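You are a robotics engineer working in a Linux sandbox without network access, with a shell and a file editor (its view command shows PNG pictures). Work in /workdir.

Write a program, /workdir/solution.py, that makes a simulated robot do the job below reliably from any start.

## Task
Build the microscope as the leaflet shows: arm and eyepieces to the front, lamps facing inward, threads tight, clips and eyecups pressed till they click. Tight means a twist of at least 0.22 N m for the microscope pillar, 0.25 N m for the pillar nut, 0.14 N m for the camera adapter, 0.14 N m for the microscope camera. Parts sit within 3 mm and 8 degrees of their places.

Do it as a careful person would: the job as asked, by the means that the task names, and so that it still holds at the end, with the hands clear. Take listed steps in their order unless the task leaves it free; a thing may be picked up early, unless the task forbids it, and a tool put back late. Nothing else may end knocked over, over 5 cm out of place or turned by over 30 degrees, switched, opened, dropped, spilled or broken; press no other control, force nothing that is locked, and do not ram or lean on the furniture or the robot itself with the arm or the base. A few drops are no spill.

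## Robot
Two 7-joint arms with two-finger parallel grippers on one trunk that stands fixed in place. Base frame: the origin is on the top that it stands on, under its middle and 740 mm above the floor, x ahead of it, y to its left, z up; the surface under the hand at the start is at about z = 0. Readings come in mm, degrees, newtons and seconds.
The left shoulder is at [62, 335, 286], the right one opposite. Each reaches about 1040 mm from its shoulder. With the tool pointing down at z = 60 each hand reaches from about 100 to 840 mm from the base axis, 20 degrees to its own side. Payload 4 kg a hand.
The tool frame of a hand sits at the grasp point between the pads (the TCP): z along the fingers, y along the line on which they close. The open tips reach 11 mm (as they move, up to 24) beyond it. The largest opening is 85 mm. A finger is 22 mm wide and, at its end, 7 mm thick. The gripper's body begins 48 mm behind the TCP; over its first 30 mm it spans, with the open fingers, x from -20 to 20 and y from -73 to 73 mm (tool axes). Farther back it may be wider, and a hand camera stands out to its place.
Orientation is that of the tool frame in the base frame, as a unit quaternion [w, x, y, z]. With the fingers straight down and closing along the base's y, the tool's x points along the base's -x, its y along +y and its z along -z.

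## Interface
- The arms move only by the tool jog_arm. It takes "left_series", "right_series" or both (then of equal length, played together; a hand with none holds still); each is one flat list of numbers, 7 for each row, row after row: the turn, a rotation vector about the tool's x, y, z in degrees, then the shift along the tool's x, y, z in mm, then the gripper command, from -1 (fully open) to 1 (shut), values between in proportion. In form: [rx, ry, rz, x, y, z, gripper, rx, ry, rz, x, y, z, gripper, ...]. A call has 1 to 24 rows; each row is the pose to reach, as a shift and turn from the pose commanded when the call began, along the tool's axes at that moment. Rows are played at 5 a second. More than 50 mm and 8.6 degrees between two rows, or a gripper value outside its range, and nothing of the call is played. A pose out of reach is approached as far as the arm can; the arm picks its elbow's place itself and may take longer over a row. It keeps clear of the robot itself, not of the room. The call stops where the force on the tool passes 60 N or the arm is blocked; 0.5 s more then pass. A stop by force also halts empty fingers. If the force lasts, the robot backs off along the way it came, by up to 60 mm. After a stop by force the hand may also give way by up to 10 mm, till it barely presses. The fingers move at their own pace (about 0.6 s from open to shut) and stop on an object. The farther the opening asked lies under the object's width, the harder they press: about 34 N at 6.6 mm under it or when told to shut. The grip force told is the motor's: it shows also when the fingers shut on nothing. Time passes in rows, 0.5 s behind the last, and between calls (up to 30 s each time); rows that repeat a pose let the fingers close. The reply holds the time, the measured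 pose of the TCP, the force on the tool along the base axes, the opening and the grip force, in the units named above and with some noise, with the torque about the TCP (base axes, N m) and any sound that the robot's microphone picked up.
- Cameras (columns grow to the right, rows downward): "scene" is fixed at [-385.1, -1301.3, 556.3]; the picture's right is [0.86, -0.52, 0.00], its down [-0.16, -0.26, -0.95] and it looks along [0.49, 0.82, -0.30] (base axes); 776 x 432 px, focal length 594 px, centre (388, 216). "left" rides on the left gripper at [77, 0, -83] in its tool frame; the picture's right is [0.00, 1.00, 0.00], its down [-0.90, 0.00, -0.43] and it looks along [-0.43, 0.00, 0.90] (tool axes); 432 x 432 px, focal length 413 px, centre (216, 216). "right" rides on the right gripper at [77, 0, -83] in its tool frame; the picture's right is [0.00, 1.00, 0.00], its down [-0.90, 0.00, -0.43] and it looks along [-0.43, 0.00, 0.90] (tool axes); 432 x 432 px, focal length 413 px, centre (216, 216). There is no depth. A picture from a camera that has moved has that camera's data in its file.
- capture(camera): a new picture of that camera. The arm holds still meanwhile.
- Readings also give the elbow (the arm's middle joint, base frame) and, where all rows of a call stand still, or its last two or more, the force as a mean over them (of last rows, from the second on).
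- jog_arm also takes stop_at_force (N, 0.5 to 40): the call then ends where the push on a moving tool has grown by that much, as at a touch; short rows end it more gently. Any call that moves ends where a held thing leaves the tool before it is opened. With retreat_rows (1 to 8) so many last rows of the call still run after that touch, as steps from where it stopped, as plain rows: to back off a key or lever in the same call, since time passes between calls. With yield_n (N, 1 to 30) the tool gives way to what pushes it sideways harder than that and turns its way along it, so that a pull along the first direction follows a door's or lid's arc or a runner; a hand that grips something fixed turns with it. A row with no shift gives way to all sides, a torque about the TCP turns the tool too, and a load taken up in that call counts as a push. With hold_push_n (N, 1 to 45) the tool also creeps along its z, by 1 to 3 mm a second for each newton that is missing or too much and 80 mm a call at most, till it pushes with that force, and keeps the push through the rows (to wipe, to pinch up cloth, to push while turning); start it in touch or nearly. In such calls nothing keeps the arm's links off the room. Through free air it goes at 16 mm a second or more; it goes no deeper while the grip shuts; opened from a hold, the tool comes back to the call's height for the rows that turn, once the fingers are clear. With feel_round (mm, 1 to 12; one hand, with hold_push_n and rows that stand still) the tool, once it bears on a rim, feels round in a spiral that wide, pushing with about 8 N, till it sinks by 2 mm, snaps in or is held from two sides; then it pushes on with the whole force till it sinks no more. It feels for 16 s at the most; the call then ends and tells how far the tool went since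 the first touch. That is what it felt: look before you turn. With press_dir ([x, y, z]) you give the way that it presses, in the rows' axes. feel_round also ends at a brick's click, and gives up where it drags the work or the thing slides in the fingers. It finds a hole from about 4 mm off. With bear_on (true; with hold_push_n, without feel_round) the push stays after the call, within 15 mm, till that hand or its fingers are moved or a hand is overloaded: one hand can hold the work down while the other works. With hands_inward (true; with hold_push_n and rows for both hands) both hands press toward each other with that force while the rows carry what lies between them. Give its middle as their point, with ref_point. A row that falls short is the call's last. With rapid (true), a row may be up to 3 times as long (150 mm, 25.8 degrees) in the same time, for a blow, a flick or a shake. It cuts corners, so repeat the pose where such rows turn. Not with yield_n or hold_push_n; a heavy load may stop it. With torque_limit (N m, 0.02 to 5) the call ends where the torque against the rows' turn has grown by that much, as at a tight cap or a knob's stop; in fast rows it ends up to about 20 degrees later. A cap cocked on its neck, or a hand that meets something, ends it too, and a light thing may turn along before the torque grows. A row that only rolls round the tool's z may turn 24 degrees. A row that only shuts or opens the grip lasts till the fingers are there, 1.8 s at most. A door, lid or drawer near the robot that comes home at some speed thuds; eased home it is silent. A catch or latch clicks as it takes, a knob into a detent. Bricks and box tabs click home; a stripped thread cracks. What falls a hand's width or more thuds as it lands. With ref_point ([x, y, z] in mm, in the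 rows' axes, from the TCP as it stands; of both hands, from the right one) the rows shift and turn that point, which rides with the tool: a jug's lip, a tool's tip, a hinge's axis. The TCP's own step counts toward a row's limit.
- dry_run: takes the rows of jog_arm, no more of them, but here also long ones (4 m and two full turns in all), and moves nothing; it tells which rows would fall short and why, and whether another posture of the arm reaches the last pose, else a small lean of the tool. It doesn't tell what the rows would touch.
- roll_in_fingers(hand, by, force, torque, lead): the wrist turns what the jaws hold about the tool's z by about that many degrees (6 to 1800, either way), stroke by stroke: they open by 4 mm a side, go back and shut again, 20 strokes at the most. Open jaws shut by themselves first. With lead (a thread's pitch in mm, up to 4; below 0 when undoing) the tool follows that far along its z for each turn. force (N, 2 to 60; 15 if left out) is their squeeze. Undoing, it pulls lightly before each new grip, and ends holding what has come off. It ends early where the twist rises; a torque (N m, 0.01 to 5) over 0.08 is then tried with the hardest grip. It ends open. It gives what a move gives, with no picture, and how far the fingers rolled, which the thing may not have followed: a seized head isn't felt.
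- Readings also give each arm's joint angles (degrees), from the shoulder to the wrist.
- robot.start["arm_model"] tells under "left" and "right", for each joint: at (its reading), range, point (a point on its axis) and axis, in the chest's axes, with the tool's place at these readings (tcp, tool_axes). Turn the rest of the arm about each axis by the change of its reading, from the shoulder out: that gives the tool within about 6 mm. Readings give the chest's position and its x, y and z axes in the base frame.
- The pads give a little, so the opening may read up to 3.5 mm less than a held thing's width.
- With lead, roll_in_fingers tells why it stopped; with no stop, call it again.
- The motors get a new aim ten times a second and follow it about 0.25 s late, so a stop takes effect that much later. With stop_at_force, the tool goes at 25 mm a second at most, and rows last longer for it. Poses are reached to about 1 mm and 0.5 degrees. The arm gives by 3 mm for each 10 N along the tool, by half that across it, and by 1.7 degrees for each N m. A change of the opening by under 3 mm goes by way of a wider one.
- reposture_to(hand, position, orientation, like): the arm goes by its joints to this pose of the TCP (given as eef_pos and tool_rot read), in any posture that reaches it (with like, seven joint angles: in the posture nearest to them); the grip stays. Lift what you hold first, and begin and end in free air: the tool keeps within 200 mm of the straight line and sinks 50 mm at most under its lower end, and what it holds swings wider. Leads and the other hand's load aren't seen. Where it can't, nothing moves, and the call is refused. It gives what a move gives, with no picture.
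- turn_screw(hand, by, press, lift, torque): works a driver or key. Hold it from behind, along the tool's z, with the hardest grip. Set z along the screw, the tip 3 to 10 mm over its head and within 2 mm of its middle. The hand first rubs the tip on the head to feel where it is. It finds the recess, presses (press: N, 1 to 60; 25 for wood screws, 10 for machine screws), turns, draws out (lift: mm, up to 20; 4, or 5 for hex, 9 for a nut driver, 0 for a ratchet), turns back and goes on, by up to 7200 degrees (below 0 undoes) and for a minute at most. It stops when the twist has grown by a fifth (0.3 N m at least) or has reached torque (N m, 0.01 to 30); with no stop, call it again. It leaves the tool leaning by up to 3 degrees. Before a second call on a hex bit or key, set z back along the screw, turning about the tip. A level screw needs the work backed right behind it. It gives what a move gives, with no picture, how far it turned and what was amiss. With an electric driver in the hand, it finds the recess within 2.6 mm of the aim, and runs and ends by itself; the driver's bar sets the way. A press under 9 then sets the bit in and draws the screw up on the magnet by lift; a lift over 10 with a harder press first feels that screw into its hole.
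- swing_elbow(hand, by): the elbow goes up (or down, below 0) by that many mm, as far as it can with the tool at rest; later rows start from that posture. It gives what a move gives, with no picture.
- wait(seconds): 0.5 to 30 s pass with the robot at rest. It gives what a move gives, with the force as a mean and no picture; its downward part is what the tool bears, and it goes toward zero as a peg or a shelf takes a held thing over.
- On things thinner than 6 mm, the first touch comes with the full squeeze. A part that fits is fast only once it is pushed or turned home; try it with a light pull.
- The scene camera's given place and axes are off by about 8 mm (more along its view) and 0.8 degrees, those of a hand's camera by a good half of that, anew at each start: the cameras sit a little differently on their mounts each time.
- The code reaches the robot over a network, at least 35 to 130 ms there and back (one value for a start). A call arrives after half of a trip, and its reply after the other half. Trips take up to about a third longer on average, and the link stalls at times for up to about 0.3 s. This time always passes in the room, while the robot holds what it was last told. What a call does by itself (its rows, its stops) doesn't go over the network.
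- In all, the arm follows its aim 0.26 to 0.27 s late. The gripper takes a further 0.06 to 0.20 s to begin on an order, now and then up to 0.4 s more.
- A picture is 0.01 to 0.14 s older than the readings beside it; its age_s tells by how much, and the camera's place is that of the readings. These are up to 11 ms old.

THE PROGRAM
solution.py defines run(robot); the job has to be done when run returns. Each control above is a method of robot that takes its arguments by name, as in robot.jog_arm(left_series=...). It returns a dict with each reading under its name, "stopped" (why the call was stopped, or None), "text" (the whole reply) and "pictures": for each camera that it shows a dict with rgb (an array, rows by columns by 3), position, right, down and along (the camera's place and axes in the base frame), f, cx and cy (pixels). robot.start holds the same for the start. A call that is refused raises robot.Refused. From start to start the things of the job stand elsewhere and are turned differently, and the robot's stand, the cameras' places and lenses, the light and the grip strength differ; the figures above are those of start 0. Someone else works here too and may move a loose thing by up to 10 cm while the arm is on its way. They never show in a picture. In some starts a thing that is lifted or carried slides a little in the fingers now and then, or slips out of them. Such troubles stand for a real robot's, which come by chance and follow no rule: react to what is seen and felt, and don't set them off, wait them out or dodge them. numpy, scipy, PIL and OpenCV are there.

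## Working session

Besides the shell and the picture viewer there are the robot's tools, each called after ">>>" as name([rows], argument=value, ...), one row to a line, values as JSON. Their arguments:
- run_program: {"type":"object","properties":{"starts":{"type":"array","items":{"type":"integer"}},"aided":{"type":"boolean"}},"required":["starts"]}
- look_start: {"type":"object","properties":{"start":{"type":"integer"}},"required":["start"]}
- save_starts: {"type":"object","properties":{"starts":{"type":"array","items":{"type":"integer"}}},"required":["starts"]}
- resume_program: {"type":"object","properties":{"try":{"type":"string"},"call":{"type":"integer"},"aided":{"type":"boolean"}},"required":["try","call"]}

Start 0 reads:
time: 0.0
left_eef_pos: [542.0, 38.9, 336.6]
left_tool_rot: [0.0, 0.0, 1.0, 0.0]
left_ft_force: [-0.2, -0.1, -0.8]
left_torque: [-0.01, 0.01, 0.01]
left_width: 85.0
left_finger_force: 0.1
left_joint angles: [24.8, 37.3, -15.0, 49.3, 9.0, 94.3, 143.9]
left_elbow: [291.6, 229.4, 624.1]
right_eef_pos: [305.1, -725.4, 282.0]
right_tool_rot: [0.0, 0.0, 1.0, 0.0]
right_ft_force: [-0.5, 0.6, 0.8]
right_torque: [0.01, -0.02, 0.03]
right_width: 85.2
right_finger_force: 0.1
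right_joint angles: [-67.7, 23.5, -13.9, 82.3, 5.7, 74.9, -126.7]
right_elbow: [118.4, -487.5, 673.6]
chest position: [-0.2, -0.1, 285.9]
chest axes: [[1.0, 0.0004, 0.0], [-0.0004, 1.0, 0.0], [0.0, 0.0, 1.0]]
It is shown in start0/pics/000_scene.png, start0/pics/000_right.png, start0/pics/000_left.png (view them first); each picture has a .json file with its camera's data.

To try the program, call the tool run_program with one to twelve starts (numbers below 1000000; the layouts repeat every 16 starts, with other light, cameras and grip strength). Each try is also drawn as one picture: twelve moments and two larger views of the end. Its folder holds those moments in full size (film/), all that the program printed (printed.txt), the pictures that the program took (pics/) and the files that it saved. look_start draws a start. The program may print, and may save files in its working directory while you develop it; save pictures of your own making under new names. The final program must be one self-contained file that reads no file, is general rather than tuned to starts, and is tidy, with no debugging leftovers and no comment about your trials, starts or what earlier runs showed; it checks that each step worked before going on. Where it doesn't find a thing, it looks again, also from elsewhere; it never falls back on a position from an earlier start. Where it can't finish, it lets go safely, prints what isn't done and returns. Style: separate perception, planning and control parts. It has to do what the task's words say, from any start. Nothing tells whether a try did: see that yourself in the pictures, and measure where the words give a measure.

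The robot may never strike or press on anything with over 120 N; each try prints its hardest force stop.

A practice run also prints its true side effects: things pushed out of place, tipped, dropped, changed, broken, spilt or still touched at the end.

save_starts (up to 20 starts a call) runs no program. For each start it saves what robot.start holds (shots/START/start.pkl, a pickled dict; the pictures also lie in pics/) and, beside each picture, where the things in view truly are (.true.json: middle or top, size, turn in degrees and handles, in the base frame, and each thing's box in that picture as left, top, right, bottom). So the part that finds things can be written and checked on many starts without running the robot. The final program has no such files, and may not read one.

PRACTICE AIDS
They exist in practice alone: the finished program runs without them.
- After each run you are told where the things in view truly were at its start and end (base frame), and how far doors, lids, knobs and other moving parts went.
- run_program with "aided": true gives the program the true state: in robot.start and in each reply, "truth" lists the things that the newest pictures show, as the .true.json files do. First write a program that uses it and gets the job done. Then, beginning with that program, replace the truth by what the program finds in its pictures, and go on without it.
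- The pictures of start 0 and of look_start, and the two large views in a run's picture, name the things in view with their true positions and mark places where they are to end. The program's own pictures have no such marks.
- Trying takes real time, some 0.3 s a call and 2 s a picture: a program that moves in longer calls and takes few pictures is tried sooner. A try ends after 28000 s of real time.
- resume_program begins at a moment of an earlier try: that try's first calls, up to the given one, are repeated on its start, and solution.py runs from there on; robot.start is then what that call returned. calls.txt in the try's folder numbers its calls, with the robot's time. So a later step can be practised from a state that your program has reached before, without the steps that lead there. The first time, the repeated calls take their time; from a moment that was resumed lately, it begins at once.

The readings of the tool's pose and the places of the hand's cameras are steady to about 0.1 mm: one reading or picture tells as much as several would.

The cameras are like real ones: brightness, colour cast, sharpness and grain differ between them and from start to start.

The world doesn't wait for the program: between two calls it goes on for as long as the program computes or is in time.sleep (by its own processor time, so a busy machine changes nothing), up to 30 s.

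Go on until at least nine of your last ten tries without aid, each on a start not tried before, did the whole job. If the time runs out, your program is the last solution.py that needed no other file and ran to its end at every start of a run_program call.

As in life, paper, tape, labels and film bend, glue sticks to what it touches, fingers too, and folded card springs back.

```bash
cd /workdir; ls -laR . | head -50; nproc; free -g; python3 -V; python3 -c "import cv2, scipy, numpy; print(cv2.__version__, scipy.__version__, numpy.__version__)"; pip list 2>/dev/null
```

```text
.:
total 16
drwxr-xr-x  4 agent agent 4096 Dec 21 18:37 .
drwxr-xr-x 22 root  root  4096 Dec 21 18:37 ..
drwxr-xr-x  2 agent agent 4096 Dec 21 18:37 pics
drwxr-xr-x  3 agent agent 4096 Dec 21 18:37 start0

./pics:
total 8
drwxr-xr-x 2 agent agent 4096 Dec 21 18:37 .
drwxr-xr-x 4 agent agent 4096 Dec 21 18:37 ..

./start0:
total 12
drwxr-xr-x 3 agent agent 4096 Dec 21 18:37 .
drwxr-xr-x 4 agent agent 4096 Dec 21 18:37 ..
drwxr-xr-x 2 agent agent 4096 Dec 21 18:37 pics

./start0/pics:
total 952
drwxr-xr-x 2 agent agent   4096 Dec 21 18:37 .
drwxr-xr-x 3 agent agent   4096 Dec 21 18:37 ..
-rw-r--r-- 1 agent agent    184 Jan  1  1970 000_left.json
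-rw-r--r-- 1 agent agent 230947 Jan  1  1970 000_left.png
-rw-r--r-- 1 agent agent    187 Jan  1  1970 000_right.json
-rw-r--r-- 1 agent agent 219948 Jan  1  1970 000_right.png
-rw-r--r-- 1 agent agent    198 Jan  1  1970 000_scene.json
-rw-r--r-- 1 agent agent 499320 Jan  1  1970 000_scene.png
2
               total        used        free      shared  buff/cache   available
Mem:               3           0           3           0           0           3
Swap:              0           0           0
Python 3.13.15
4.12.0 1.16.1 2.3.5
```

View /workdir/start0/pics/000_scene.png

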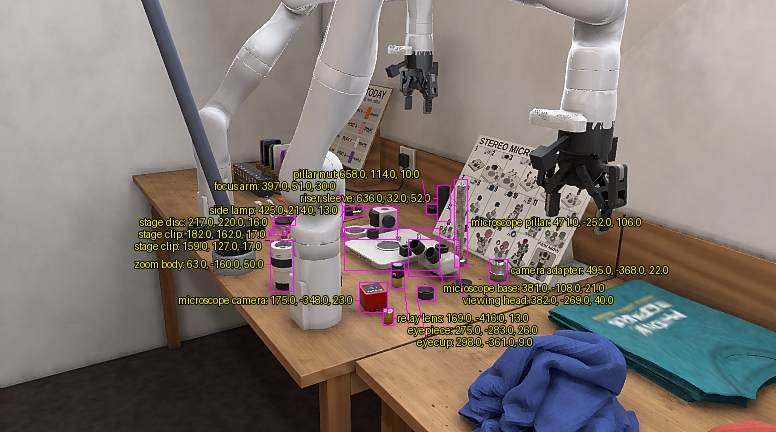

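View /workdir/start0/pics/000_left.png

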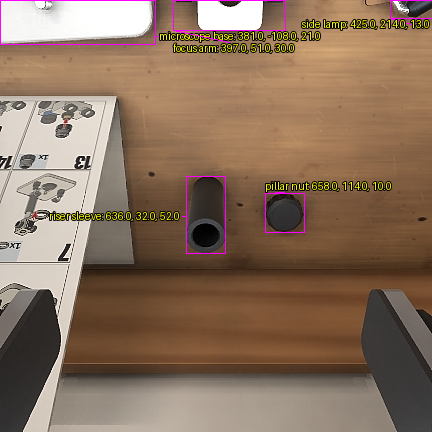

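View /workdir/start0/pics/000_right.png

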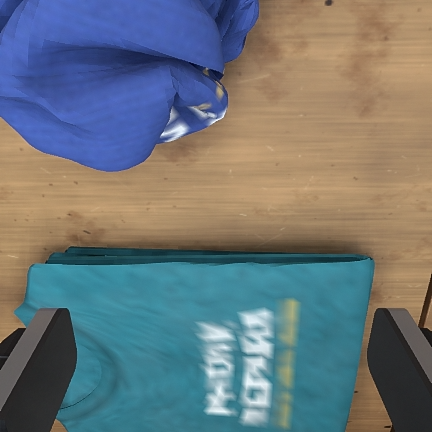

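>>> save_starts(starts=[0,1,2,3,4,5,6,7,8,9,10,11,12,13,14,15])

```text
shots/0: start.pkl, pics/000_scene.true.json, pics/000_right.true.json, pics/000_left.true.json
shots/1: start.pkl, pics/000_scene.true.json, pics/000_right.true.json, pics/000_left.true.json
shots/2: start.pkl, pics/000_scene.true.json, pics/000_right.true.json, pics/000_left.true.json
shots/3: start.pkl, pics/000_scene.true.json, pics/000_right.true.json, pics/000_left.true.json
shots/4: start.pkl, pics/000_scene.true.json, pics/000_right.true.json, pics/000_left.true.json
shots/5: start.pkl, pics/000_scene.true.json, pics/000_right.true.json, pics/000_left.true.json
shots/6: start.pkl, pics/000_scene.true.json, pics/000_right.true.json, pics/000_left.true.json
shots/7: start.pkl, pics/000_scene.true.json, pics/000_right.true.json, pics/000_left.true.json
shots/8: start.pkl, pics/000_scene.true.json, pics/000_right.true.json, pics/000_left.true.json
shots/9: start.pkl, pics/000_scene.true.json, pics/000_right.true.json, pics/000_left.true.json
shots/10: start.pkl, pics/000_scene.true.json, pics/000_right.true.json, pics/000_left.true.json
shots/11: start.pkl, pics/000_scene.true.json, pics/000_right.true.json, pics/000_left.true.json
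shots/12: start.pkl, pics/000_scene.true.json, pics/000_right.true.json, pics/000_left.true.json
shots/13: start.pkl, pics/000_scene.true.json, pics/000_right.true.json, pics/000_left.true.json
shots/14: start.pkl, pics/000_scene.true.json, pics/000_right.true.json, pics/000_left.true.json
shots/15: start.pkl, pics/000_scene.true.json, pics/000_right.true.json, pics/000_left.true.json
```

>>> look_start(start=1)

```text
time: 0.0
left_eef_pos: [374.1, -41.4, 267.3]
left_tool_rot: [0.0, 0.0, 1.0, 0.0]
left_ft_force: [-0.2, 0.2, 0.1]
left_torque: [0.04, 0.01, 0.01]
left_width: 85.4
left_finger_force: 0.2
left_joint angles: [38.3, 27.3, -18.1, 79.6, 8.5, 74.4, 123.1]
left_elbow: [212.3, 215.1, 660.6]
right_eef_pos: [419.0, -624.9, 258.7]
right_tool_rot: [0.0, 0.0, 1.0, 0.0]
right_ft_force: [0.4, 0.2, -0.5]
right_torque: [-0.02, 0.0, -0.02]
right_width: 85.4
right_finger_force: 0.0
right_joint angles: [-31.3, 23.5, 12.3, 86.1, -5.1, 71.0, -135.7]
right_elbow: [201.5, -419.7, 671.4]
chest position: [0.1, 0.1, 285.7]
chest axes: [[1.0, 0.0004, 0.0], [-0.0004, 1.0, 0.0], [0.0, 0.0, 1.0]]
pictures: runs/002_start1/pics/000_scene.png, runs/002_start1/pics/000_right.png, runs/002_start1/pics/000_left.png
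```

```bash
cd /workdir; cat shots/0/pics/000_scene.true.json; echo; cat shots/0/pics/000_left.true.json; echo; cat shots/0/pics/*_left.json; ls shots/0/pics; python3 -c "
import pickle
d=pickle.load(open('shots/0/start.pkl','rb'))
for k,v in d.items():
    if k=='pictures':
        for c,p in v.items(): print(c,{a:(b if a!='rgb' else b.shape) for a,b in p.items()})
    else: print(k,v)
"
```

```text
{"time_s": 0.0, "things": [{"name": "microscope base", "centre": [381.0, -108.0, 21.0], "size": [180.0, 210.0, 42.0], "yaw": -87.0, "tilt": 0, "foot_top_z": [0.0, 42.0], "box": [344, 228, 439, 270]}, {"name": "stage disc", "centre": [217.0, 220.0, 16.0], "size": [58.0, 58.0, 8.0], "yaw": -123.0, "tilt": 0, "foot_top_z": [12.0, 20.0], "box": [274, 216, 295, 225]}, {"name": "side lamp", "centre": [425.0, 214.0, 13.0], "size": [45.0, 19.0, 84.0], "yaw": 79.0, "tilt": 90, "foot_top_z": [3.0, 23.0], "box": [344, 206, 364, 216]}, {"name": "riser sleeve", "centre": [636.0, 32.0, 52.0], "size": [34.0, 34.0, 104.0], "yaw": 0.0, "tilt": 0, "foot_top_z": [0.0, 104.0], "box": [437, 185, 450, 221]}, {"name": "focus arm", "centre": [397.0, 51.0, 30.0], "size": [94.0, 158.0, 60.0], "yaw": -90.0, "tilt": 0, "foot_top_z": [0.0, 60.0], "box": [342, 206, 397, 239]}, {"name": "zoom body", "centre": [63.0, -160.0, 50.0], "size": [59.0, 59.0, 100.0], "yaw": 108.0, "tilt": 0, "foot_top_z": [0.0, 100.0], "box": [270, 240, 293, 291]}, {"name": "viewing head", "centre": [382.0, -269.0, 40.0], "size": [94.0, 88.0, 81.0], "yaw": -90.0, "tilt": 0, "foot_top_z": [0.0, 81.0], "box": [408, 239, 459, 276]}, {"name": "relay lens", "centre": [169.0, -416.0, 13.0], "size": [20.0, 20.0, 26.0], "yaw": 135.0, "tilt": 0, "foot_top_z": [0.0, 26.0], "box": [383, 308, 393, 325]}, {"name": "eyepiece", "centre": [275.0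, -283.0, 26.0], "size": [30.0, 30.0, 52.0], "yaw": -118.0, "tilt": 0, "foot_top_z": [0.0, 52.0], "box": [391, 262, 404, 288]}, {"name": "stage clip", "centre": [182.0, 162.0, 17.0], "size": [12.0, 48.0, 19.0], "yaw": -123.0, "tilt": 0, "foot_top_z": [7.0, 26.0], "box": [272, 225, 289, 230]}, {"name": "stage clip", "centre": [159.0, 127.0, 17.0], "size": [12.0, 48.0, 19.0], "yaw": -123.0, "tilt": 0, "foot_top_z": [7.0, 26.0], "box": [268, 230, 287, 235]}, {"name": "microscope pillar", "centre": [471.0, -252.0, 106.0], "size": [41.0, 41.0, 211.0], "yaw": -134.0, "tilt": 0, "foot_top_z": [0.0, 211.0], "box": [454, 179, 467, 267]}, {"name": "pillar nut", "centre": [658.0, 114.0, 10.0], "size": [40.0, 40.0, 20.0], "yaw": 150.0, "tilt": 0, "foot_top_z": [0.0, 20.0], "box": [426, 204, 437, 214]}, {"name": "camera adapter", "centre": [495.0, -368.0, 22.0], "size": [40.0, 40.0, 44.0], "yaw": 89.0, "tilt": 0, "foot_top_z": [0.0, 44.0], "box": [489, 259, 507, 282]}, {"name": "microscope camera", "centre": [175.0, -348.0, 23.0], "size": [48.0, 48.0, 45.0], "yaw": 168.0, "tilt": 0, "foot_top_z": [0.0, 45.0], "box": [359, 282, 387, 312]}, {"name": "eyecup", "centre": [298.0, -361.0, 9.0], "size": [36.0, 36.0, 17.0], "yaw": -116.0, "tilt": 0, "foot_top_z": [0.0, 17.0], "box": [417, 286, 435, 300]}]}
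{"time_s": 0.0, "things": [{"name": "microscope base", "centre": [381.0, -108.0, 21.0], "size": [180.0, 210.0, 42.0], "yaw": -87.0, "tilt": 0, "foot_top_z": [0.0, 42.0], "box": [0, 0, 155, 44]}, {"name": "stage disc", "centre": [217.0, 220.0, 16.0], "size": [58.0, 58.0, 8.0], "yaw": -123.0, "tilt": 0, "foot_top_z": [12.0, 20.0]}, {"name": "side lamp", "centre": [425.0, 214.0, 13.0], "size": [45.0, 19.0, 84.0], "yaw": 79.0, "tilt": 90, "foot_top_z": [3.0, 23.0], "box": [390, 0, 432, 18]}, {"name": "riser sleeve", "centre": [636.0, 32.0, 52.0], "size": [34.0, 34.0, 104.0], "yaw": 0.0, "tilt": 0, "foot_top_z": [0.0, 104.0], "box": [186, 176, 225, 253]}, {"name": "focus arm", "centre": [397.0, 51.0, 30.0], "size": [94.0, 158.0, 60.0], "yaw": -90.0, "tilt": 0, "foot_top_z": [0.0, 60.0], "box": [173, 0, 285, 30]}, {"name": "zoom body", "centre": [63.0, -160.0, 50.0], "size": [59.0, 59.0, 100.0], "yaw": 108.0, "tilt": 0, "foot_top_z": [0.0, 100.0]}, {"name": "viewing head", "centre": [382.0, -269.0, 40.0], "size": [94.0, 88.0, 81.0], "yaw": -90.0, "tilt": 0, "foot_top_z": [0.0, 81.0]}, {"name": "relay lens", "centre": [169.0, -416.0, 13.0], "size": [20.0, 20.0, 26.0], "yaw": 135.0, "tilt": 0, "foot_top_z": [0.0, 26.0]}, {"name": "eyepiece", "centre": [275.0, -283.0, 26.0], "size": [30.0, 30.0, 52.0], "yaw": -118.0, "tilt": 0, "foot_top_z": [0.0, 52.0]}, {"name": "stage clip", "centre": [182.0, 162.0, 17.0], "size": [12.0, 48.0, 19.0], "yaw": -123.0, "tilt": 0, "foot_top_z": [7.0, 26.0]}, {"name": "stage clip", "centre": [159.0, 127.0, 17.0], "size": [12.0, 48.0, 19.0], "yaw": -123.0, "tilt": 0, "foot_top_z": [7.0, 26.0]}, {"name": "microscope pillar", "centre": [471.0, -252.0, 106.0], "size": [41.0, 41.0, 211.0], "yaw": -134.0, "tilt": 0, "foot_top_z": [0.0, 211.0]}, {"name": "pillar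 nut", "centre": [658.0, 114.0, 10.0], "size": [40.0, 40.0, 20.0], "yaw": 150.0, "tilt": 0, "foot_top_z": [0.0, 20.0], "box": [265, 193, 304, 232]}, {"name": "camera adapter", "centre": [495.0, -368.0, 22.0], "size": [40.0, 40.0, 44.0], "yaw": 89.0, "tilt": 0, "foot_top_z": [0.0, 44.0]}, {"name": "microscope camera", "centre": [175.0, -348.0, 23.0], "size": [48.0, 48.0, 45.0], "yaw": 168.0, "tilt": 0, "foot_top_z": [0.0, 45.0]}, {"name": "eyecup", "centre": [298.0, -361.0, 9.0], "size": [36.0, 36.0, 17.0], "yaw": -116.0, "tilt": 0, "foot_top_z": [0.0, 17.0]}]}
{"position": [464.9, 38.9, 420.4], "right": [-0.001, 1.0, 0.001], "down": [0.9028, 0.0005, 0.43], "along": [0.43, 0.0013, -0.9028], "f": 413.3, "cx": 216.0, "cy": 216.0, "age_s": 0.02}000_left.json
000_left.png
000_left.true.json
000_right.json
000_right.png
000_right.true.json
000_scene.json
000_scene.png
000_scene.true.json
stopped None
text time: 0.0
left_eef_pos: [542.0, 38.9, 336.6]
left_tool_rot: [0.0, 0.0, 1.0, 0.0]
left_ft_force: [-0.2, -0.1, -0.8]
left_torque: [-0.01, 0.01, 0.01]
left_width: 85.0
left_finger_force: 0.1
left_joint angles: [24.8, 37.3, -15.0, 49.3, 9.0, 94.3, 143.9]
left_elbow: [291.6, 229.4, 624.1]
right_eef_pos: [305.1, -725.4, 282.0]
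right_tool_rot: [0.0, 0.0, 1.0, 0.0]
right_ft_force: [-0.5, 0.6, 0.8]
right_torque: [0.01, -0.02, 0.03]
right_width: 85.2
right_finger_force: 0.1
right_joint angles: [-67.7, 23.5, -13.9, 82.3, 5.7, 74.9, -126.7]
right_elbow: [118.4, -487.5, 673.6]
chest position: [-0.2, -0.1, 285.9]
chest axes: [[1.0, 0.0004, 0.0], [-0.0004, 1.0, 0.0], [0.0, 0.0, 1.0]]
time 0.0
left_eef_pos [542.0, 38.9, 336.6]
left_tool_rot [0.0, 0.0, 1.0, 0.0]
left_ft_force [-0.2, -0.1, -0.8]
left_torque [-0.01, 0.01, 0.01]
left_width 85.0
left_finger_force 0.1
left_joint angles [24.8, 37.3, -15.0, 49.3, 9.0, 94.3, 143.9]
left_elbow [291.6, 229.4, 624.1]
right_eef_pos [305.1, -725.4, 282.0]
right_tool_rot [0.0, 0.0, 1.0, 0.0]
right_ft_force [-0.5, 0.6, 0.8]
right_torque [0.01, -0.02, 0.03]
right_width 85.2
right_finger_force 0.1
right_joint angles [-67.7, 23.5, -13.9, 82.3, 5.7, 74.9, -126.7]
right_elbow [118.4, -487.5, 673.6]
chest position [-0.2, -0.1, 285.9]
chest axes [[1.0, 0.0004, 0.0], [-0.0004, 1.0, 0.0], [0.0, 0.0, 1.0]]
scene {'position': array([ -385.1, -1301.3,   556.3]), 'right': array([ 0.8561, -0.5168,  0.    ]), 'down': array([-0.1567, -0.2596, -0.9529]), 'along': array([ 0.4924,  0.8158, -0.3032]), 'f': 593.5, 'cx': 388.0, 'cy': 216.0, 'age_s': 0.083, 'rgb': (432, 776, 3)}
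right {'position': array([ 227.4, -725.6,  365.3]), 'right': array([-3.e-04,  1.e+00,  8.e-04]), 'down': array([ 0.9028, -0.    ,  0.43  ]), 'along': array([ 4.300e-01,  8.000e-04, -9.028e-01]), 'f': 413.3, 'cx': 216.0, 'cy': 216.0, 'age_s': 0.028, 'rgb': (432, 432, 3)}
left {'position': array([464.9,  38.9, 420.4]), 'right': array([-0.001,  1.   ,  0.001]), 'down': array([9.028e-01, 5.000e-04, 4.300e-01]), 'along': array([ 0.43  ,  0.0013, -0.9028]), 'f': 413.3, 'cx': 216.0, 'cy': 216.0, 'age_s': 0.02, 'rgb': (432, 432, 3)}
arm_model {'left': {'at': [24.75, 37.3, -15.01, 49.31, 9.05, 94.28, 143.86], 'range': [[-175.0, 175.0], [-126.0, 126.0], [-175.0, 175.0], [2.0, 145.0], [-175.0, 175.0], [-117.0, 117.0], [-175.0, 175.0]], 'point': [[60.0, 330.0, -128.3], [62.3, 334.9, 0.0], [180.7, 287.3, 167.4], [292.7, 228.9, 335.7], [456.8, 101.3, 352.3], [542.1, 38.9, 360.2], [542.0, 38.8, 192.8]], 'axis': [[0.0, 0.0, -1.0], [0.4187, 0.9081, 0.0], [0.5503, -0.2537, 0.7955], [0.5915, 0.7909, -0.1569], [0.8056, -0.5877, 0.0748], [0.5893, 0.8079, -0.0001], [0.0001, -0.0002, -1.0]], 'slides': [False, False, False, False, False, False, False], 'tcp': [542.0, 38.7, 50.7], 'tool_axes': [[-1.0, -0.0005, -0.0001], [-0.0005, 1.0, -0.0002], [0.0001, -0.0002, -1.0]]}, 'right': {'at': [-67.66, 23.47, -13.95, 82.25, 5.69, 74.95, -126.66], 'range': [[-175.0, 175.0], [-126.0, 126.0], [-175.0, 175.0], [2.0, 145.0], [-175.0, 175.0], [-117.0, 117.0], [-175.0, 175.0]], 'point': [[60.0, -330.0, -128.3], [55.0, -332.0, 0.0], [81.0, -412.0, 193.0], [118.0, -485.8, 386.6], [243.4, -643.6, 333.2], [304.6, -725.6, 305.7], [304.8, -725.5, 138.3]], 'axis': [[0.0, 0.0, 1.0], [0.9249, 0.3801, 0.0], [-0.1514, 0.3683, -0.9173], [0.8136, 0.5734, 0.096], [-0.5766, 0.7748, 0.2593], [0.8022, 0.597, 0.0002], [-0.0004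, 0.0002, 1.0]], 'slides': [False, False, False, False, False, False, False], 'tcp': [304.9, -725.5, -3.8], 'tool_axes': [[-1.0, 0.0001, -0.0004], [0.0001, 1.0, -0.0002], [0.0004, -0.0002, -1.0]]}}
```

View /workdir/runs/002_start1/pics/000_scene.png

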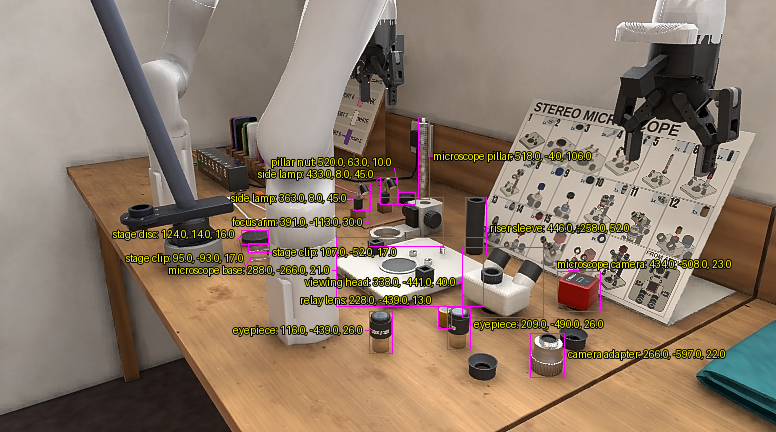

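View /workdir/runs/002_start1/pics/000_left.png

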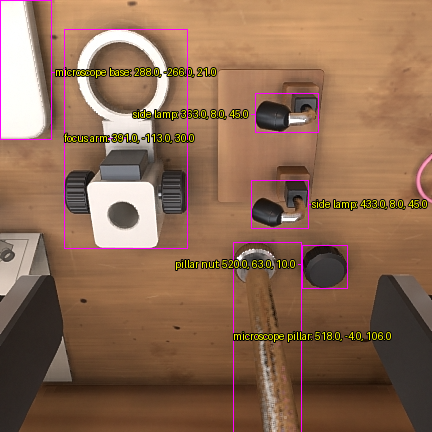

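```bash
cd /workdir; cat > lst.py <<'E'
import json,sys,pickle
for s in range(16):
    seen={}
    for c in ['scene','left','right']:
        d=json.load(open(f'shots/{s}/pics/000_{c}.true.json'))
        for t in d['things']:
            seen[(t['name'],tuple(t['centre']))]=t
    st=pickle.load(open(f'shots/{s}/start.pkl','rb'))
    print('=== start',s,'L',st['left_eef_pos'],'R',st['right_eef_pos'],'scene',st['pictures']['scene']['position'],st['pictures']['scene']['f'],st['pictures']['left']['f'], st['chest position'])
    for k in sorted(seen):
        t=seen[k]
        print('  ',t['name'],[int(x) for x in t['centre']],[int(x) for x in t['size']],int(t['yaw']),t['tilt'],[int(x) for x in t['foot_top_z']],{a:b for a,b in t.items() if a not in('name','centre','size','yaw','tilt','foot_top_z','box')} or '')
E
python3 lst.py
```

```text
=== start 0 L [542.0, 38.9, 336.6] R [305.1, -725.4, 282.0] scene [ -385.1 -1301.3   556.3] 593.5 413.3 [-0.2, -0.1, 285.9]
   camera adapter [495, -368, 22] [40, 40, 44] 89 0 [0, 44] 
   eyecup [298, -361, 9] [36, 36, 17] -116 0 [0, 17] 
   eyepiece [275, -283, 26] [30, 30, 52] -118 0 [0, 52] 
   focus arm [397, 51, 30] [94, 158, 60] -90 0 [0, 60] 
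   microscope base [381, -108, 21] [180, 210, 42] -87 0 [0, 42] 
   microscope camera [175, -348, 23] [48, 48, 45] 168 0 [0, 45] 
   microscope pillar [471, -252, 106] [41, 41, 211] -134 0 [0, 211] 
   pillar nut [658, 114, 10] [40, 40, 20] 150 0 [0, 20] 
   relay lens [169, -416, 13] [20, 20, 26] 135 0 [0, 26] 
   riser sleeve [636, 32, 52] [34, 34, 104] 0 0 [0, 104] 
   side lamp [425, 214, 13] [45, 19, 84] 79 90 [3, 23] 
   stage clip [159, 127, 17] [12, 48, 19] -123 0 [7, 26] 
   stage clip [182, 162, 17] [12, 48, 19] -123 0 [7, 26] 
   stage disc [217, 220, 16] [58, 58, 8] -123 0 [12, 20] 
   viewing head [382, -269, 40] [94, 88, 81] -90 0 [0, 81] 
   zoom body [63, -160, 50] [59, 59, 100] 108 0 [0, 100] 
=== start 1 L [374.1, -41.4, 267.3] R [419.0, -624.9, 258.7] scene [ -266.7 -1024.    446.7] 593.5 413.3 [0.1, 0.1, 285.7]
   camera adapter [266, -597, 22] [40, 40, 44] -114 0 [0, 44] 
   eyepiece [116, -439, 26] [30, 30, 52] -63 0 [0, 52] 
   eyepiece [209, -490, 26] [30, 30, 52] -127 0 [0, 52] 
   focus arm [391, -113, 30] [94, 158, 60] -90 0 [0, 60] 
   microscope base [288, -266, 21] [180, 210, 42] -90 0 [0, 42] 
   microscope camera [434, -508, 23] [48, 48, 45] 15 0 [0, 45] 
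   microscope pillar [518, -4, 106] [41, 41, 211] 166 0 [0, 211] 
   pillar nut [520, 63, 10] [40, 40, 20] 172 0 [0, 20] 
   relay lens [228, -439, 13] [20, 20, 26] 138 0 [0, 26] 
   riser sleeve [446, -258, 52] [34, 34, 104] 17 0 [0, 104] 
   side lamp [363, 8, 45] [45, 19, 84] -90 3 [3, 88] 
   side lamp [433, 8, 45] [45, 19, 84] -90 3 [3, 88] 
   stage clip [95, -93, 17] [12, 48, 19] -106 0 [7, 26] 
   stage clip [107, -52, 17] [12, 48, 19] -106 0 [7, 26] 
   stage disc [124, 14, 16] [58, 58, 8] -106 0 [12, 20] 
   viewing head [338, -441, 40] [94, 88, 81] 94 0 [0, 81] 
=== start 2 L [453.1, 78.8, 317.6] R [398.4, -370.1, 340.8] scene [  50.  -811.7  393.9] 567.5 413.3 [0.1, 0.2, 285.9]
   camera adapter [326, -341, 22] [40, 40, 44] -179 0 [0, 44] 
   eyepiece [145, -172, 26] [30, 30, 52] -83 0 [0, 52] 
   eyepiece [245, -193, 26] [30, 30, 52] -76 0 [0, 52] 
   focus arm [397, 151, 30] [94, 158, 60] -90 0 [0, 60] 
   microscope base [341, -9, 21] [180, 210, 42] -89 0 [0, 42] 
   microscope camera [411, -361, 23] [48, 48, 45] -109 0 [0, 45] 
   microscope pillar [631, 204, 106] [41, 41, 211] -118 0 [0, 211] 
   pillar collar [340, 253, 10] [38, 38, 20] -94 0 [0, 20] 
   riser sleeve [484, -243, 52] [34, 34, 104] 107 0 [0, 104] 
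   side lamp [435, 263, 45] [45, 19, 84] -92 3 [3, 88] 
   side lamp [505, 261, 45] [45, 19, 84] -92 3 [3, 88] 
   stage clip [257, 157, 17] [12, 48, 19] -95 0 [7, 26] 
   stage clip [261, 199, 17] [12, 48, 19] -95 0 [7, 26] 
   stage disc [265, 267, 16] [58, 58, 8] -95 0 [12, 20] 
   viewing head [342, -187, 40] [94, 88, 81] 97 0 [0, 81] 
   zoom body [148, 75, 50] [59, 59, 100] -118 0 [0, 100] 
=== start 3 L [543.3, -10.8, 309.4] R [207.7, -781.6, 273.3] scene [  -34.3 -1629.6   639.2] 593.5 413.3 [0.0, 0.0, 285.8]
   camera adapter [395, -688, 22] [40, 40, 44] 106 0 [0, 44] 
   eyepiece [189, -593, 26] [30, 30, 52] -74 0 [0, 52] 
   eyepiece [195, -735, 26] [30, 30, 52] -103 0 [0, 52] 
   focus arm [408, -355, 30] [94, 158, 60] -89 0 [0, 60] 
   microscope base [338, -516, 21] [180, 210, 42] -90 0 [0, 42] 
   microscope pillar [579, -401, 106] [41, 41, 211] 158 0 [0, 211] 
   pillar collar [517, -145, 10] [38, 38, 20] -68 0 [0, 20] 
   pillar nut [205, -383, 10] [40, 40, 20] 96 0 [0, 20] 
   relay lens [202, -518, 13] [20, 20, 26] 69 0 [0, 26] 
   riser sleeve [490, -551, 52] [34, 34, 104] -101 0 [0, 104] 
   side lamp [333, -199, 45] [45, 19, 84] -91 3 [3, 88] 
   stage clip [193, -289, 17] [12, 48, 19] -98 0 [7, 26] 
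   stage clip [199, -247, 17] [12, 48, 19] -98 0 [7, 26] 
   stage disc [206, -179, 16] [58, 58, 8] -98 0 [12, 20] 
   viewing head [96, -764, 40] [94, 88, 81] -37 0 [0, 81] 
   zoom body [109, -516, 50] [59, 59, 100] 64 0 [0, 100] 
=== start 4 L [539.0, -68.5, 314.6] R [357.5, -541.4, 336.5] scene [ -188.  -1032.5   517.7] 469.4 413.3 [0.0, -0.0, 285.8]
   eyepiece [252, -560, 26] [30, 30, 52] -86 0 [0, 52] 
   eyepiece [261, -668, 26] [30, 30, 52] -100 0 [0, 52] 
   focus arm [397, -249, 30] [94, 158, 60] -90 0 [0, 60] 
   microscope base [324, -408, 21] [180, 210, 42] -93 0 [0, 42] 
   microscope pillar [473, -500, 106] [41, 41, 211] 8 0 [0, 211] 
   pillar collar [541, -23, 10] [38, 38, 20] -147 0 [0, 20] 
   pillar nut [237, -261, 10] [40, 40, 20] 163 0 [0, 20] 
   relay lens [100, -432, 13] [20, 20, 26] 108 0 [0, 26] 
   riser sleeve [584, -128, 52] [34, 34, 104] 99 0 [0, 104] 
   side lamp [540, -213, 45] [45, 19, 84] -109 3 [3, 88] 
   side lamp [606, -236, 45] [45, 19, 84] -109 3 [3, 88] 
   stage clip [300, -125, 17] [12, 48, 19] -82 0 [7, 26] 
   stage clip [305, -166, 17] [12, 48, 19] -82 0 [7, 26] 
   stage disc [288, -58, 16] [58, 58, 8] -82 0 [12, 20] 
   viewing head [338, -576, 40] [94, 88, 81] -88 0 [0, 81] 
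   zoom body [107, -725, 50] [59, 59, 100] 32 0 [0, 100] 
=== start 5 L [453.4, -76.9, 352.0] R [170.1, -662.3, 332.2] scene [   46.6 -1169.3   524.2] 536.2 413.3 [-0.1, -0.1, 285.7]
   camera adapter [324, -708, 22] [40, 40, 44] 31 0 [0, 44] 
   eyepiece [188, -624, 26] [30, 30, 52] -126 0 [0, 52] 
   eyepiece [226, -553, 26] [30, 30, 52] -101 0 [0, 52] 
   focus arm [397, -199, 30] [94, 158, 60] -90 0 [0, 60] 
   microscope base [346, -354, 21] [180, 210, 42] -92 0 [0, 42] 
   microscope pillar [588, -51, 106] [41, 41, 211] 36 0 [0, 211] 
   pillar collar [566, -177, 10] [38, 38, 20] 102 0 [0, 20] 
   relay lens [267, -490, 13] [20, 20, 26] 62 0 [0, 26] 
   riser sleeve [300, -542, 52] [34, 34, 104] -91 0 [0, 104] 
   side lamp [373, -48, 45] [45, 19, 84] -91 3 [3, 88] 
   side lamp [443, -49, 45] [45, 19, 84] -91 3 [3, 88] 
   stage clip [174, -112, 17] [12, 48, 19] -126 0 [7, 26] 
   stage clip [175, -145, 9] [12, 48, 19] 53 16 [-7, 24] 
   stage disc [212, -56, 16] [58, 58, 8] -126 0 [12, 20] 
   viewing head [393, -539, 40] [94, 88, 81] 178 0 [0, 81] 
   zoom body [133, -502, 50] [59, 59, 100] 149 0 [0, 100] 
=== start 6 L [488.7, 237.7, 272.7] R [433.7, -152.4, 344.4] scene [ -3.8 814.3 335.9] 571.0 413.3 [-0.1, -0.1, 285.8]
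   camera adapter [471, -172, 22] [40, 40, 44] 21 0 [0, 44] 
   eyecup [220, -181, 9] [36, 36, 17] -92 0 [0, 17] 
   eyecup [405, -264, 9] [36, 36, 17] -95 0 [0, 17] 
   eyepiece [281, -179, 26] [30, 30, 52] -117 0 [0, 52] 
   focus arm [393, 146, 30] [94, 158, 60] -93 0 [0, 60] 
   microscope base [363, -16, 21] [180, 210, 42] -91 0 [0, 42] 
   microscope camera [484, -314, 23] [48, 48, 45] -175 0 [0, 45] 
   microscope pillar [520, 165, 106] [41, 41, 211] 62 0 [0, 211] 
   pillar nut [345, 242, 10] [40, 40, 20] -114 0 [0, 20] 
   riser sleeve [268, 143, 52] [34, 34, 104] 59 0 [0, 104] 
   side lamp [469, 264, 45] [45, 19, 84] -92 3 [3, 88] 
   side lamp [539, 261, 45] [45, 19, 84] -92 3 [3, 88] 
   stage clip [238, 252, 17] [12, 48, 19] -71 0 [7, 26] 
   stage clip [251, 212, 17] [12, 48, 19] -71 0 [7, 26] 
   stage disc [214, 316, 16] [58, 58, 8] -71 0 [12, 20] 
   viewing head [381, -181, 40] [94, 88, 81] -91 0 [0, 81] 
=== start 7 L [543.2, -11.0, 331.8] R [207.7, -781.6, 277.6] scene [-98.9 457.7 472.4] 585.2 413.3 [0.0, -0.0, 285.6]
   eyepiece [184, -542, 26] [30, 30, 52] -114 0 [0, 52] 
   eyepiece [188, -652, 26] [30, 30, 52] -61 0 [0, 52] 
   focus arm [355, -252, 30] [94, 158, 60] -88 0 [0, 60] 
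   microscope base [288, -416, 21] [180, 210, 42] -90 0 [0, 42] 
   microscope pillar [447, -362, 106] [41, 41, 211] -82 0 [0, 211] 
   pillar collar [547, -88, 10] [38, 38, 20] -93 0 [0, 20] 
   pillar nut [522, -168, 10] [40, 40, 20] -157 0 [0, 20] 
   relay lens [422, -685, 13] [20, 20, 26] -124 0 [0, 26] 
   riser sleeve [433, -472, 52] [34, 34, 104] -81 0 [0, 104] 
   side lamp [363, -142, 45] [45, 19, 84] -90 3 [3, 88] 
   side lamp [433, -142, 45] [45, 19, 84] -90 3 [3, 88] 
   stage clip [122, -166, 17] [12, 48, 19] -63 0 [7, 26] 
   stage clip [177, -232, 5] [12, 48, 19] 68 90 [-2, 12] 
   stage disc [89, -106, 16] [58, 58, 8] -63 0 [12, 20] 
   viewing head [300, -575, 40] [94, 88, 81] -85 0 [0, 81] 
   zoom body [377, -774, 50] [59, 59, 100] -39 0 [0, 100] 
=== start 8 L [543.0, -17.0, 289.0] R [455.9, -604.9, 309.2] scene [ -225.4 -1285.1   433.4] 575.6 413.3 [-0.0, -0.0, 285.8]
   eyepiece [243, -770, 26] [30, 30, 52] -77 0 [0, 52] 
   eyepiece [273, -901, 26] [30, 30, 52] -54 0 [0, 52] 
   focus arm [347, -399, 30] [94, 158, 60] -90 0 [0, 60] 
   microscope base [278, -565, 21] [180, 210, 42] -96 0 [0, 42] 
   microscope pillar [448, -535, 106] [41, 41, 211] -93 0 [0, 211] 
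   pillar collar [546, -241, 10] [38, 38, 20] 174 0 [0, 20] 
   pillar nut [22, -504, 10] [40, 40, 20] -154 0 [0, 20] 
   relay lens [205, -880, 13] [20, 20, 26] 71 0 [0, 26] 
   riser sleeve [438, -654, 52] [34, 34, 104] 78 0 [0, 104] 
   side lamp [479, -368, 45] [45, 19, 84] -89 3 [3, 88] 
   side lamp [549, -366, 45] [45, 19, 84] -89 3 [3, 88] 
   stage clip [189, -265, 9] [12, 48, 19] -150 90 [2, 16] 
   stage clip [202, -322, 17] [12, 48, 19] -94 0 [7, 26] 
   stage disc [207, -213, 16] [58, 58, 8] -94 0 [12, 20] 
   viewing head [329, -734, 40] [94, 88, 81] 2 0 [0, 81] 
   zoom body [27, -634, 50] [59, 59, 100] 24 0 [0, 100] 
=== start 9 L [376.2, -14.0, 277.0] R [418.2, -467.3, 329.6] scene [ -91.  -972.2  542.9] 593.5 413.3 [-0.0, 0.2, 285.8]
   eyepiece [185, -418, 26] [30, 30, 52] -113 0 [0, 52] 
   eyepiece [252, -400, 26] [30, 30, 52] -92 0 [0, 52] 
   focus arm [395, -62, 30] [94, 158, 60] -84 0 [0, 60] 
   microscope base [151, -173, 21] [180, 210, 42] 91 0 [0, 42] 
   microscope pillar [404, -220, 106] [41, 41, 211] -87 0 [0, 211] 
   pillar collar [562, -71, 10] [38, 38, 20] -12 0 [0, 20] 
   pillar nut [563, 74, 10] [40, 40, 20] -118 0 [0, 20] 
   relay lens [455, -324, 13] [20, 20, 26] -86 0 [0, 26] 
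   riser sleeve [338, -276, 52] [34, 34, 104] 3 0 [0, 104] 
   side lamp [421, 110, 13] [45, 19, 84] 77 90 [3, 23] 
   side lamp [445, 122, 45] [45, 19, 84] -82 3 [2, 88] 
   stage clip [236, 41, 17] [12, 48, 19] -86 0 [7, 26] 
   stage clip [254, -6, 17] [12, 48, 19] -14 0 [7, 26] 
   stage disc [230, 109, 16] [58, 58, 8] -86 0 [12, 20] 
   viewing head [355, -383, 40] [94, 88, 81] -66 0 [0, 81] 
   zoom body [171, -503, 50] [59, 59, 100] -40 0 [0, 100] 
=== start 10 L [452.4, -83.2, 281.0] R [170.8, -662.4, 336.6] scene [  -41.5 -1186.9   414.2] 586.1 413.3 [-0.0, 0.1, 285.9]
   eyepiece [183, -693, 26] [30, 30, 52] -61 0 [0, 52] 
   eyepiece [219, -553, 26] [30, 30, 52] -72 0 [0, 52] 
   focus arm [418, -251, 30] [94, 158, 60] -90 0 [0, 60] 
   microscope base [310, -415, 21] [180, 210, 42] -93 0 [0, 42] 
   microscope pillar [469, -502, 106] [41, 41, 211] -59 0 [0, 211] 
   pillar collar [558, -289, 10] [38, 38, 20] 50 0 [0, 20] 
   pillar nut [566, -136, 10] [40, 40, 20] -135 0 [0, 20] 
   relay lens [258, -628, 13] [20, 20, 26] 166 0 [0, 26] 
   riser sleeve [472, -381, 52] [34, 34, 104] -1 0 [0, 104] 
   side lamp [406, -134, 13] [45, 19, 84] 121 90 [3, 23] 
   side lamp [463, -101, 45] [45, 19, 84] -63 3 [2, 88] 
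   stage clip [265, -168, 17] [12, 48, 19] -64 0 [7, 26] 
   stage clip [283, -206, 17] [12, 48, 19] -64 0 [7, 26] 
   stage disc [234, -108, 16] [58, 58, 8] -64 0 [12, 20] 
   viewing head [355, -576, 40] [94, 88, 81] -89 0 [0, 81] 
   zoom body [482, -666, 50] [59, 59, 100] 100 0 [0, 100] 
=== start 11 L [427.3, 169.6, 312.2] R [422.3, -181.9, 312.2] scene [ 119.1 -838.3  438.6] 566.2 413.3 [-0.0, 0.1, 285.8]
   eyepiece [222, -148, 26] [30, 30, 52] -114 0 [0, 52] 
   eyepiece [233, -316, 26] [30, 30, 52] -77 0 [0, 52] 
   focus arm [430, 144, 30] [94, 158, 60] -89 0 [0, 60] 
   microscope base [338, -16, 21] [180, 210, 42] -90 0 [0, 42] 
   microscope pillar [485, -209, 106] [41, 41, 211] -33 0 [0, 211] 
   pillar collar [135, -83, 10] [38, 38, 20] 34 0 [0, 20] 
   pillar nut [369, 351, 10] [40, 40, 20] -138 0 [0, 20] 
   relay lens [332, -361, 13] [20, 20, 26] -167 0 [0, 26] 
   riser sleeve [585, 152, 52] [34, 34, 104] -143 0 [0, 104] 
   side lamp [450, 262, 45] [45, 19, 84] -91 3 [3, 88] 
   side lamp [520, 261, 45] [45, 19, 84] -91 3 [3, 88] 
   stage clip [156, 168, 17] [12, 48, 19] -78 0 [7, 26] 
   stage clip [165, 126, 17] [12, 48, 19] -78 0 [7, 26] 
   stage disc [141, 234, 16] [58, 58, 8] -78 0 [12, 20] 
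   viewing head [382, -176, 40] [94, 88, 81] -90 0 [0, 81] 
   zoom body [101, 45, 50] [59, 59, 100] 72 0 [0, 100] 
=== start 12 L [451.8, 85.2, 290.2] R [460.2, -289.3, 317.0] scene [ -459.8 -1373.6   681.2] 593.5 413.3 [0.0, 0.1, 285.7]
   camera adapter [471, -224, 22] [40, 40, 44] 49 0 [0, 44] 
   eyecup [282, -168, 9] [36, 36, 17] -90 0 [0, 17] 
   eyecup [355, -273, 9] [36, 36, 17] -73 0 [0, 17] 
   eyepiece [204, -206, 26] [30, 30, 52] -59 0 [0, 52] 
   eyepiece [261, -274, 26] [30, 30, 52] -177 0 [0, 52] 
   focus arm [386, 140, 30] [94, 158, 60] -95 0 [0, 60] 
   microscope base [319, -21, 21] [180, 210, 42] -90 0 [0, 42] 
   microscope camera [370, -352, 23] [48, 48, 45] -88 0 [0, 45] 
   microscope pillar [463, 40, 106] [41, 41, 211] -87 0 [0, 211] 
   pillar nut [618, 271, 10] [40, 40, 20] 129 0 [0, 20] 
   relay lens [25, -153, 13] [20, 20, 26] 26 0 [0, 26] 
   riser sleeve [468, -116, 52] [34, 34, 104] -150 0 [0, 104] 
   stage clip [219, 164, 17] [12, 48, 19] -79 0 [7, 26] 
   stage disc [205, 230, 16] [58, 58, 8] -79 0 [12, 20] 
   viewing head [381, -175, 40] [94, 88, 81] -89 0 [0, 81] 
   zoom body [98, -162, 50] [59, 59, 100] -105 0 [0, 100] 
=== start 13 L [372.7, -51.1, 252.9] R [67.3, -680.2, 351.2] scene [   75.2 -1322.8   439.8] 593.5 413.3 [-0.1, 0.3, 285.9]
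   eyepiece [196, -785, 26] [30, 30, 52] -95 0 [0, 52] 
   eyepiece [337, -723, 26] [30, 30, 52] -121 0 [0, 52] 
   focus arm [445, -376, 30] [94, 158, 60] -95 0 [0, 60] 
   microscope base [165, -570, 21] [180, 210, 42] 107 0 [0, 42] 
   microscope pillar [405, -531, 106] [41, 41, 211] -26 0 [0, 211] 
   pillar collar [567, -161, 10] [38, 38, 20] -51 0 [0, 20] 
   pillar nut [586, -281, 10] [40, 40, 20] -165 0 [0, 20] 
   relay lens [237, -721, 13] [20, 20, 26] -22 0 [0, 26] 
   riser sleeve [588, -372, 52] [34, 34, 104] -141 0 [0, 104] 
   side lamp [375, -221, 45] [45, 19, 84] -79 3 [2, 88] 
   side lamp [417, -204, 13] [45, 19, 84] -12 90 [3, 23] 
   stage clip [213, -259, 17] [12, 48, 19] -52 0 [7, 26] 
   stage clip [268, -318, 5] [12, 48, 19] 50 90 [-2, 12] 
   stage disc [170, -207, 16] [58, 58, 8] -52 0 [12, 20] 
   viewing head [440, -678, 40] [94, 88, 81] -155 0 [0, 81] 
   zoom body [316, -859, 50] [59, 59, 100] 159 0 [0, 100] 
=== start 14 L [539.8, -61.8, 302.0] R [446.8, -605.4, 250.5] scene [-327.5 -967.1  376.7] 593.5 413.3 [0.2, 0.2, 285.9]
   camera adapter [-7, -477, 22] [40, 40, 44] 14 0 [0, 44] 
   eyepiece [168, -511, 26] [30, 30, 52] -102 0 [0, 52] 
   eyepiece [261, -520, 26] [30, 30, 52] -60 0 [0, 52] 
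   focus arm [364, -157, 30] [94, 158, 60] -90 0 [0, 60] 
   microscope base [288, -316, 21] [180, 210, 42] -90 0 [0, 42] 
   microscope camera [419, -600, 23] [48, 48, 45] -86 0 [0, 45] 
   microscope pillar [511, -164, 106] [41, 41, 211] 34 0 [0, 211] 
   pillar collar [473, -44, 10] [38, 38, 20] -156 0 [0, 20] 
   relay lens [258, -626, 13] [20, 20, 26] 13 0 [0, 26] 
   riser sleeve [433, -398, 52] [34, 34, 104] 86 0 [0, 104] 
   side lamp [389, -1, 45] [45, 19, 84] -99 3 [3, 88] 
   stage clip [98, -104, 17] [12, 48, 19] -96 0 [7, 26] 
   stage clip [151, -57, 5] [12, 48, 19] 158 92 [-2, 13] 
   stage disc [108, 6, 16] [58, 58, 8] -96 0 [12, 20] 
   viewing head [379, -497, 40] [94, 88, 81] -178 0 [0, 81] 
   zoom body [127, -425, 50] [59, 59, 100] 111 0 [0, 100] 
=== start 15 L [448.0, 103.5, 307.1] R [377.3, -262.9, 338.4] scene [  58.3 -829.   501.4] 523.4 413.3 [-0.1, -0.1, 285.8]
   camera adapter [371, -349, 22] [40, 40, 44] 163 0 [0, 44] 
   eyepiece [204, -305, 26] [30, 30, 52] -166 0 [0, 52] 
   eyepiece [239, -153, 26] [30, 30, 52] -67 0 [0, 52] 
   focus arm [397, 149, 30] [94, 158, 60] -91 0 [0, 60] 
   microscope base [350, -15, 21] [180, 210, 42] -92 0 [0, 42] 
   microscope pillar [177, -67, 106] [41, 41, 211] -115 0 [0, 211] 
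   pillar collar [567, 277, 10] [38, 38, 20] 166 0 [0, 20] 
   relay lens [274, -292, 13] [20, 20, 26] -70 0 [0, 26] 
   riser sleeve [521, 150, 52] [34, 34, 104] -75 0 [0, 104] 
   side lamp [359, 301, 45] [45, 19, 84] -81 3 [3, 88] 
   side lamp [428, 312, 45] [45, 19, 84] -81 3 [3, 88] 
   stage clip [262, 169, 17] [12, 48, 19] -88 0 [7, 26] 
   stage clip [264, 127, 17] [12, 48, 19] -88 0 [7, 26] 
   stage disc [258, 237, 16] [58, 58, 8] -88 0 [12, 20] 
   viewing head [337, -183, 40] [94, 88, 81] -107 0 [0, 81] 
   zoom body [94, -164, 50] [59, 59, 100] -65 0 [0, 100] 
```

```bash
cd /workdir; mkdir -p tmp; python3 -c "
import cv2,numpy as np
for part in range(2):
    ims=[cv2.imread(f'shots/{s}/pics/000_scene.png') for s in range(part*8,part*8+8)]
    for i,im in enumerate(ims): cv2.putText(im,str(part*8+i),(5,25),0,1,(0,0,255),2)
    rows=[np.hstack(ims[i:i+2]) for i in range(0,8,2)]
    cv2.imwrite(f'tmp/scenes{part}.png',np.vstack(rows))
"
```

```text
(no output)
```

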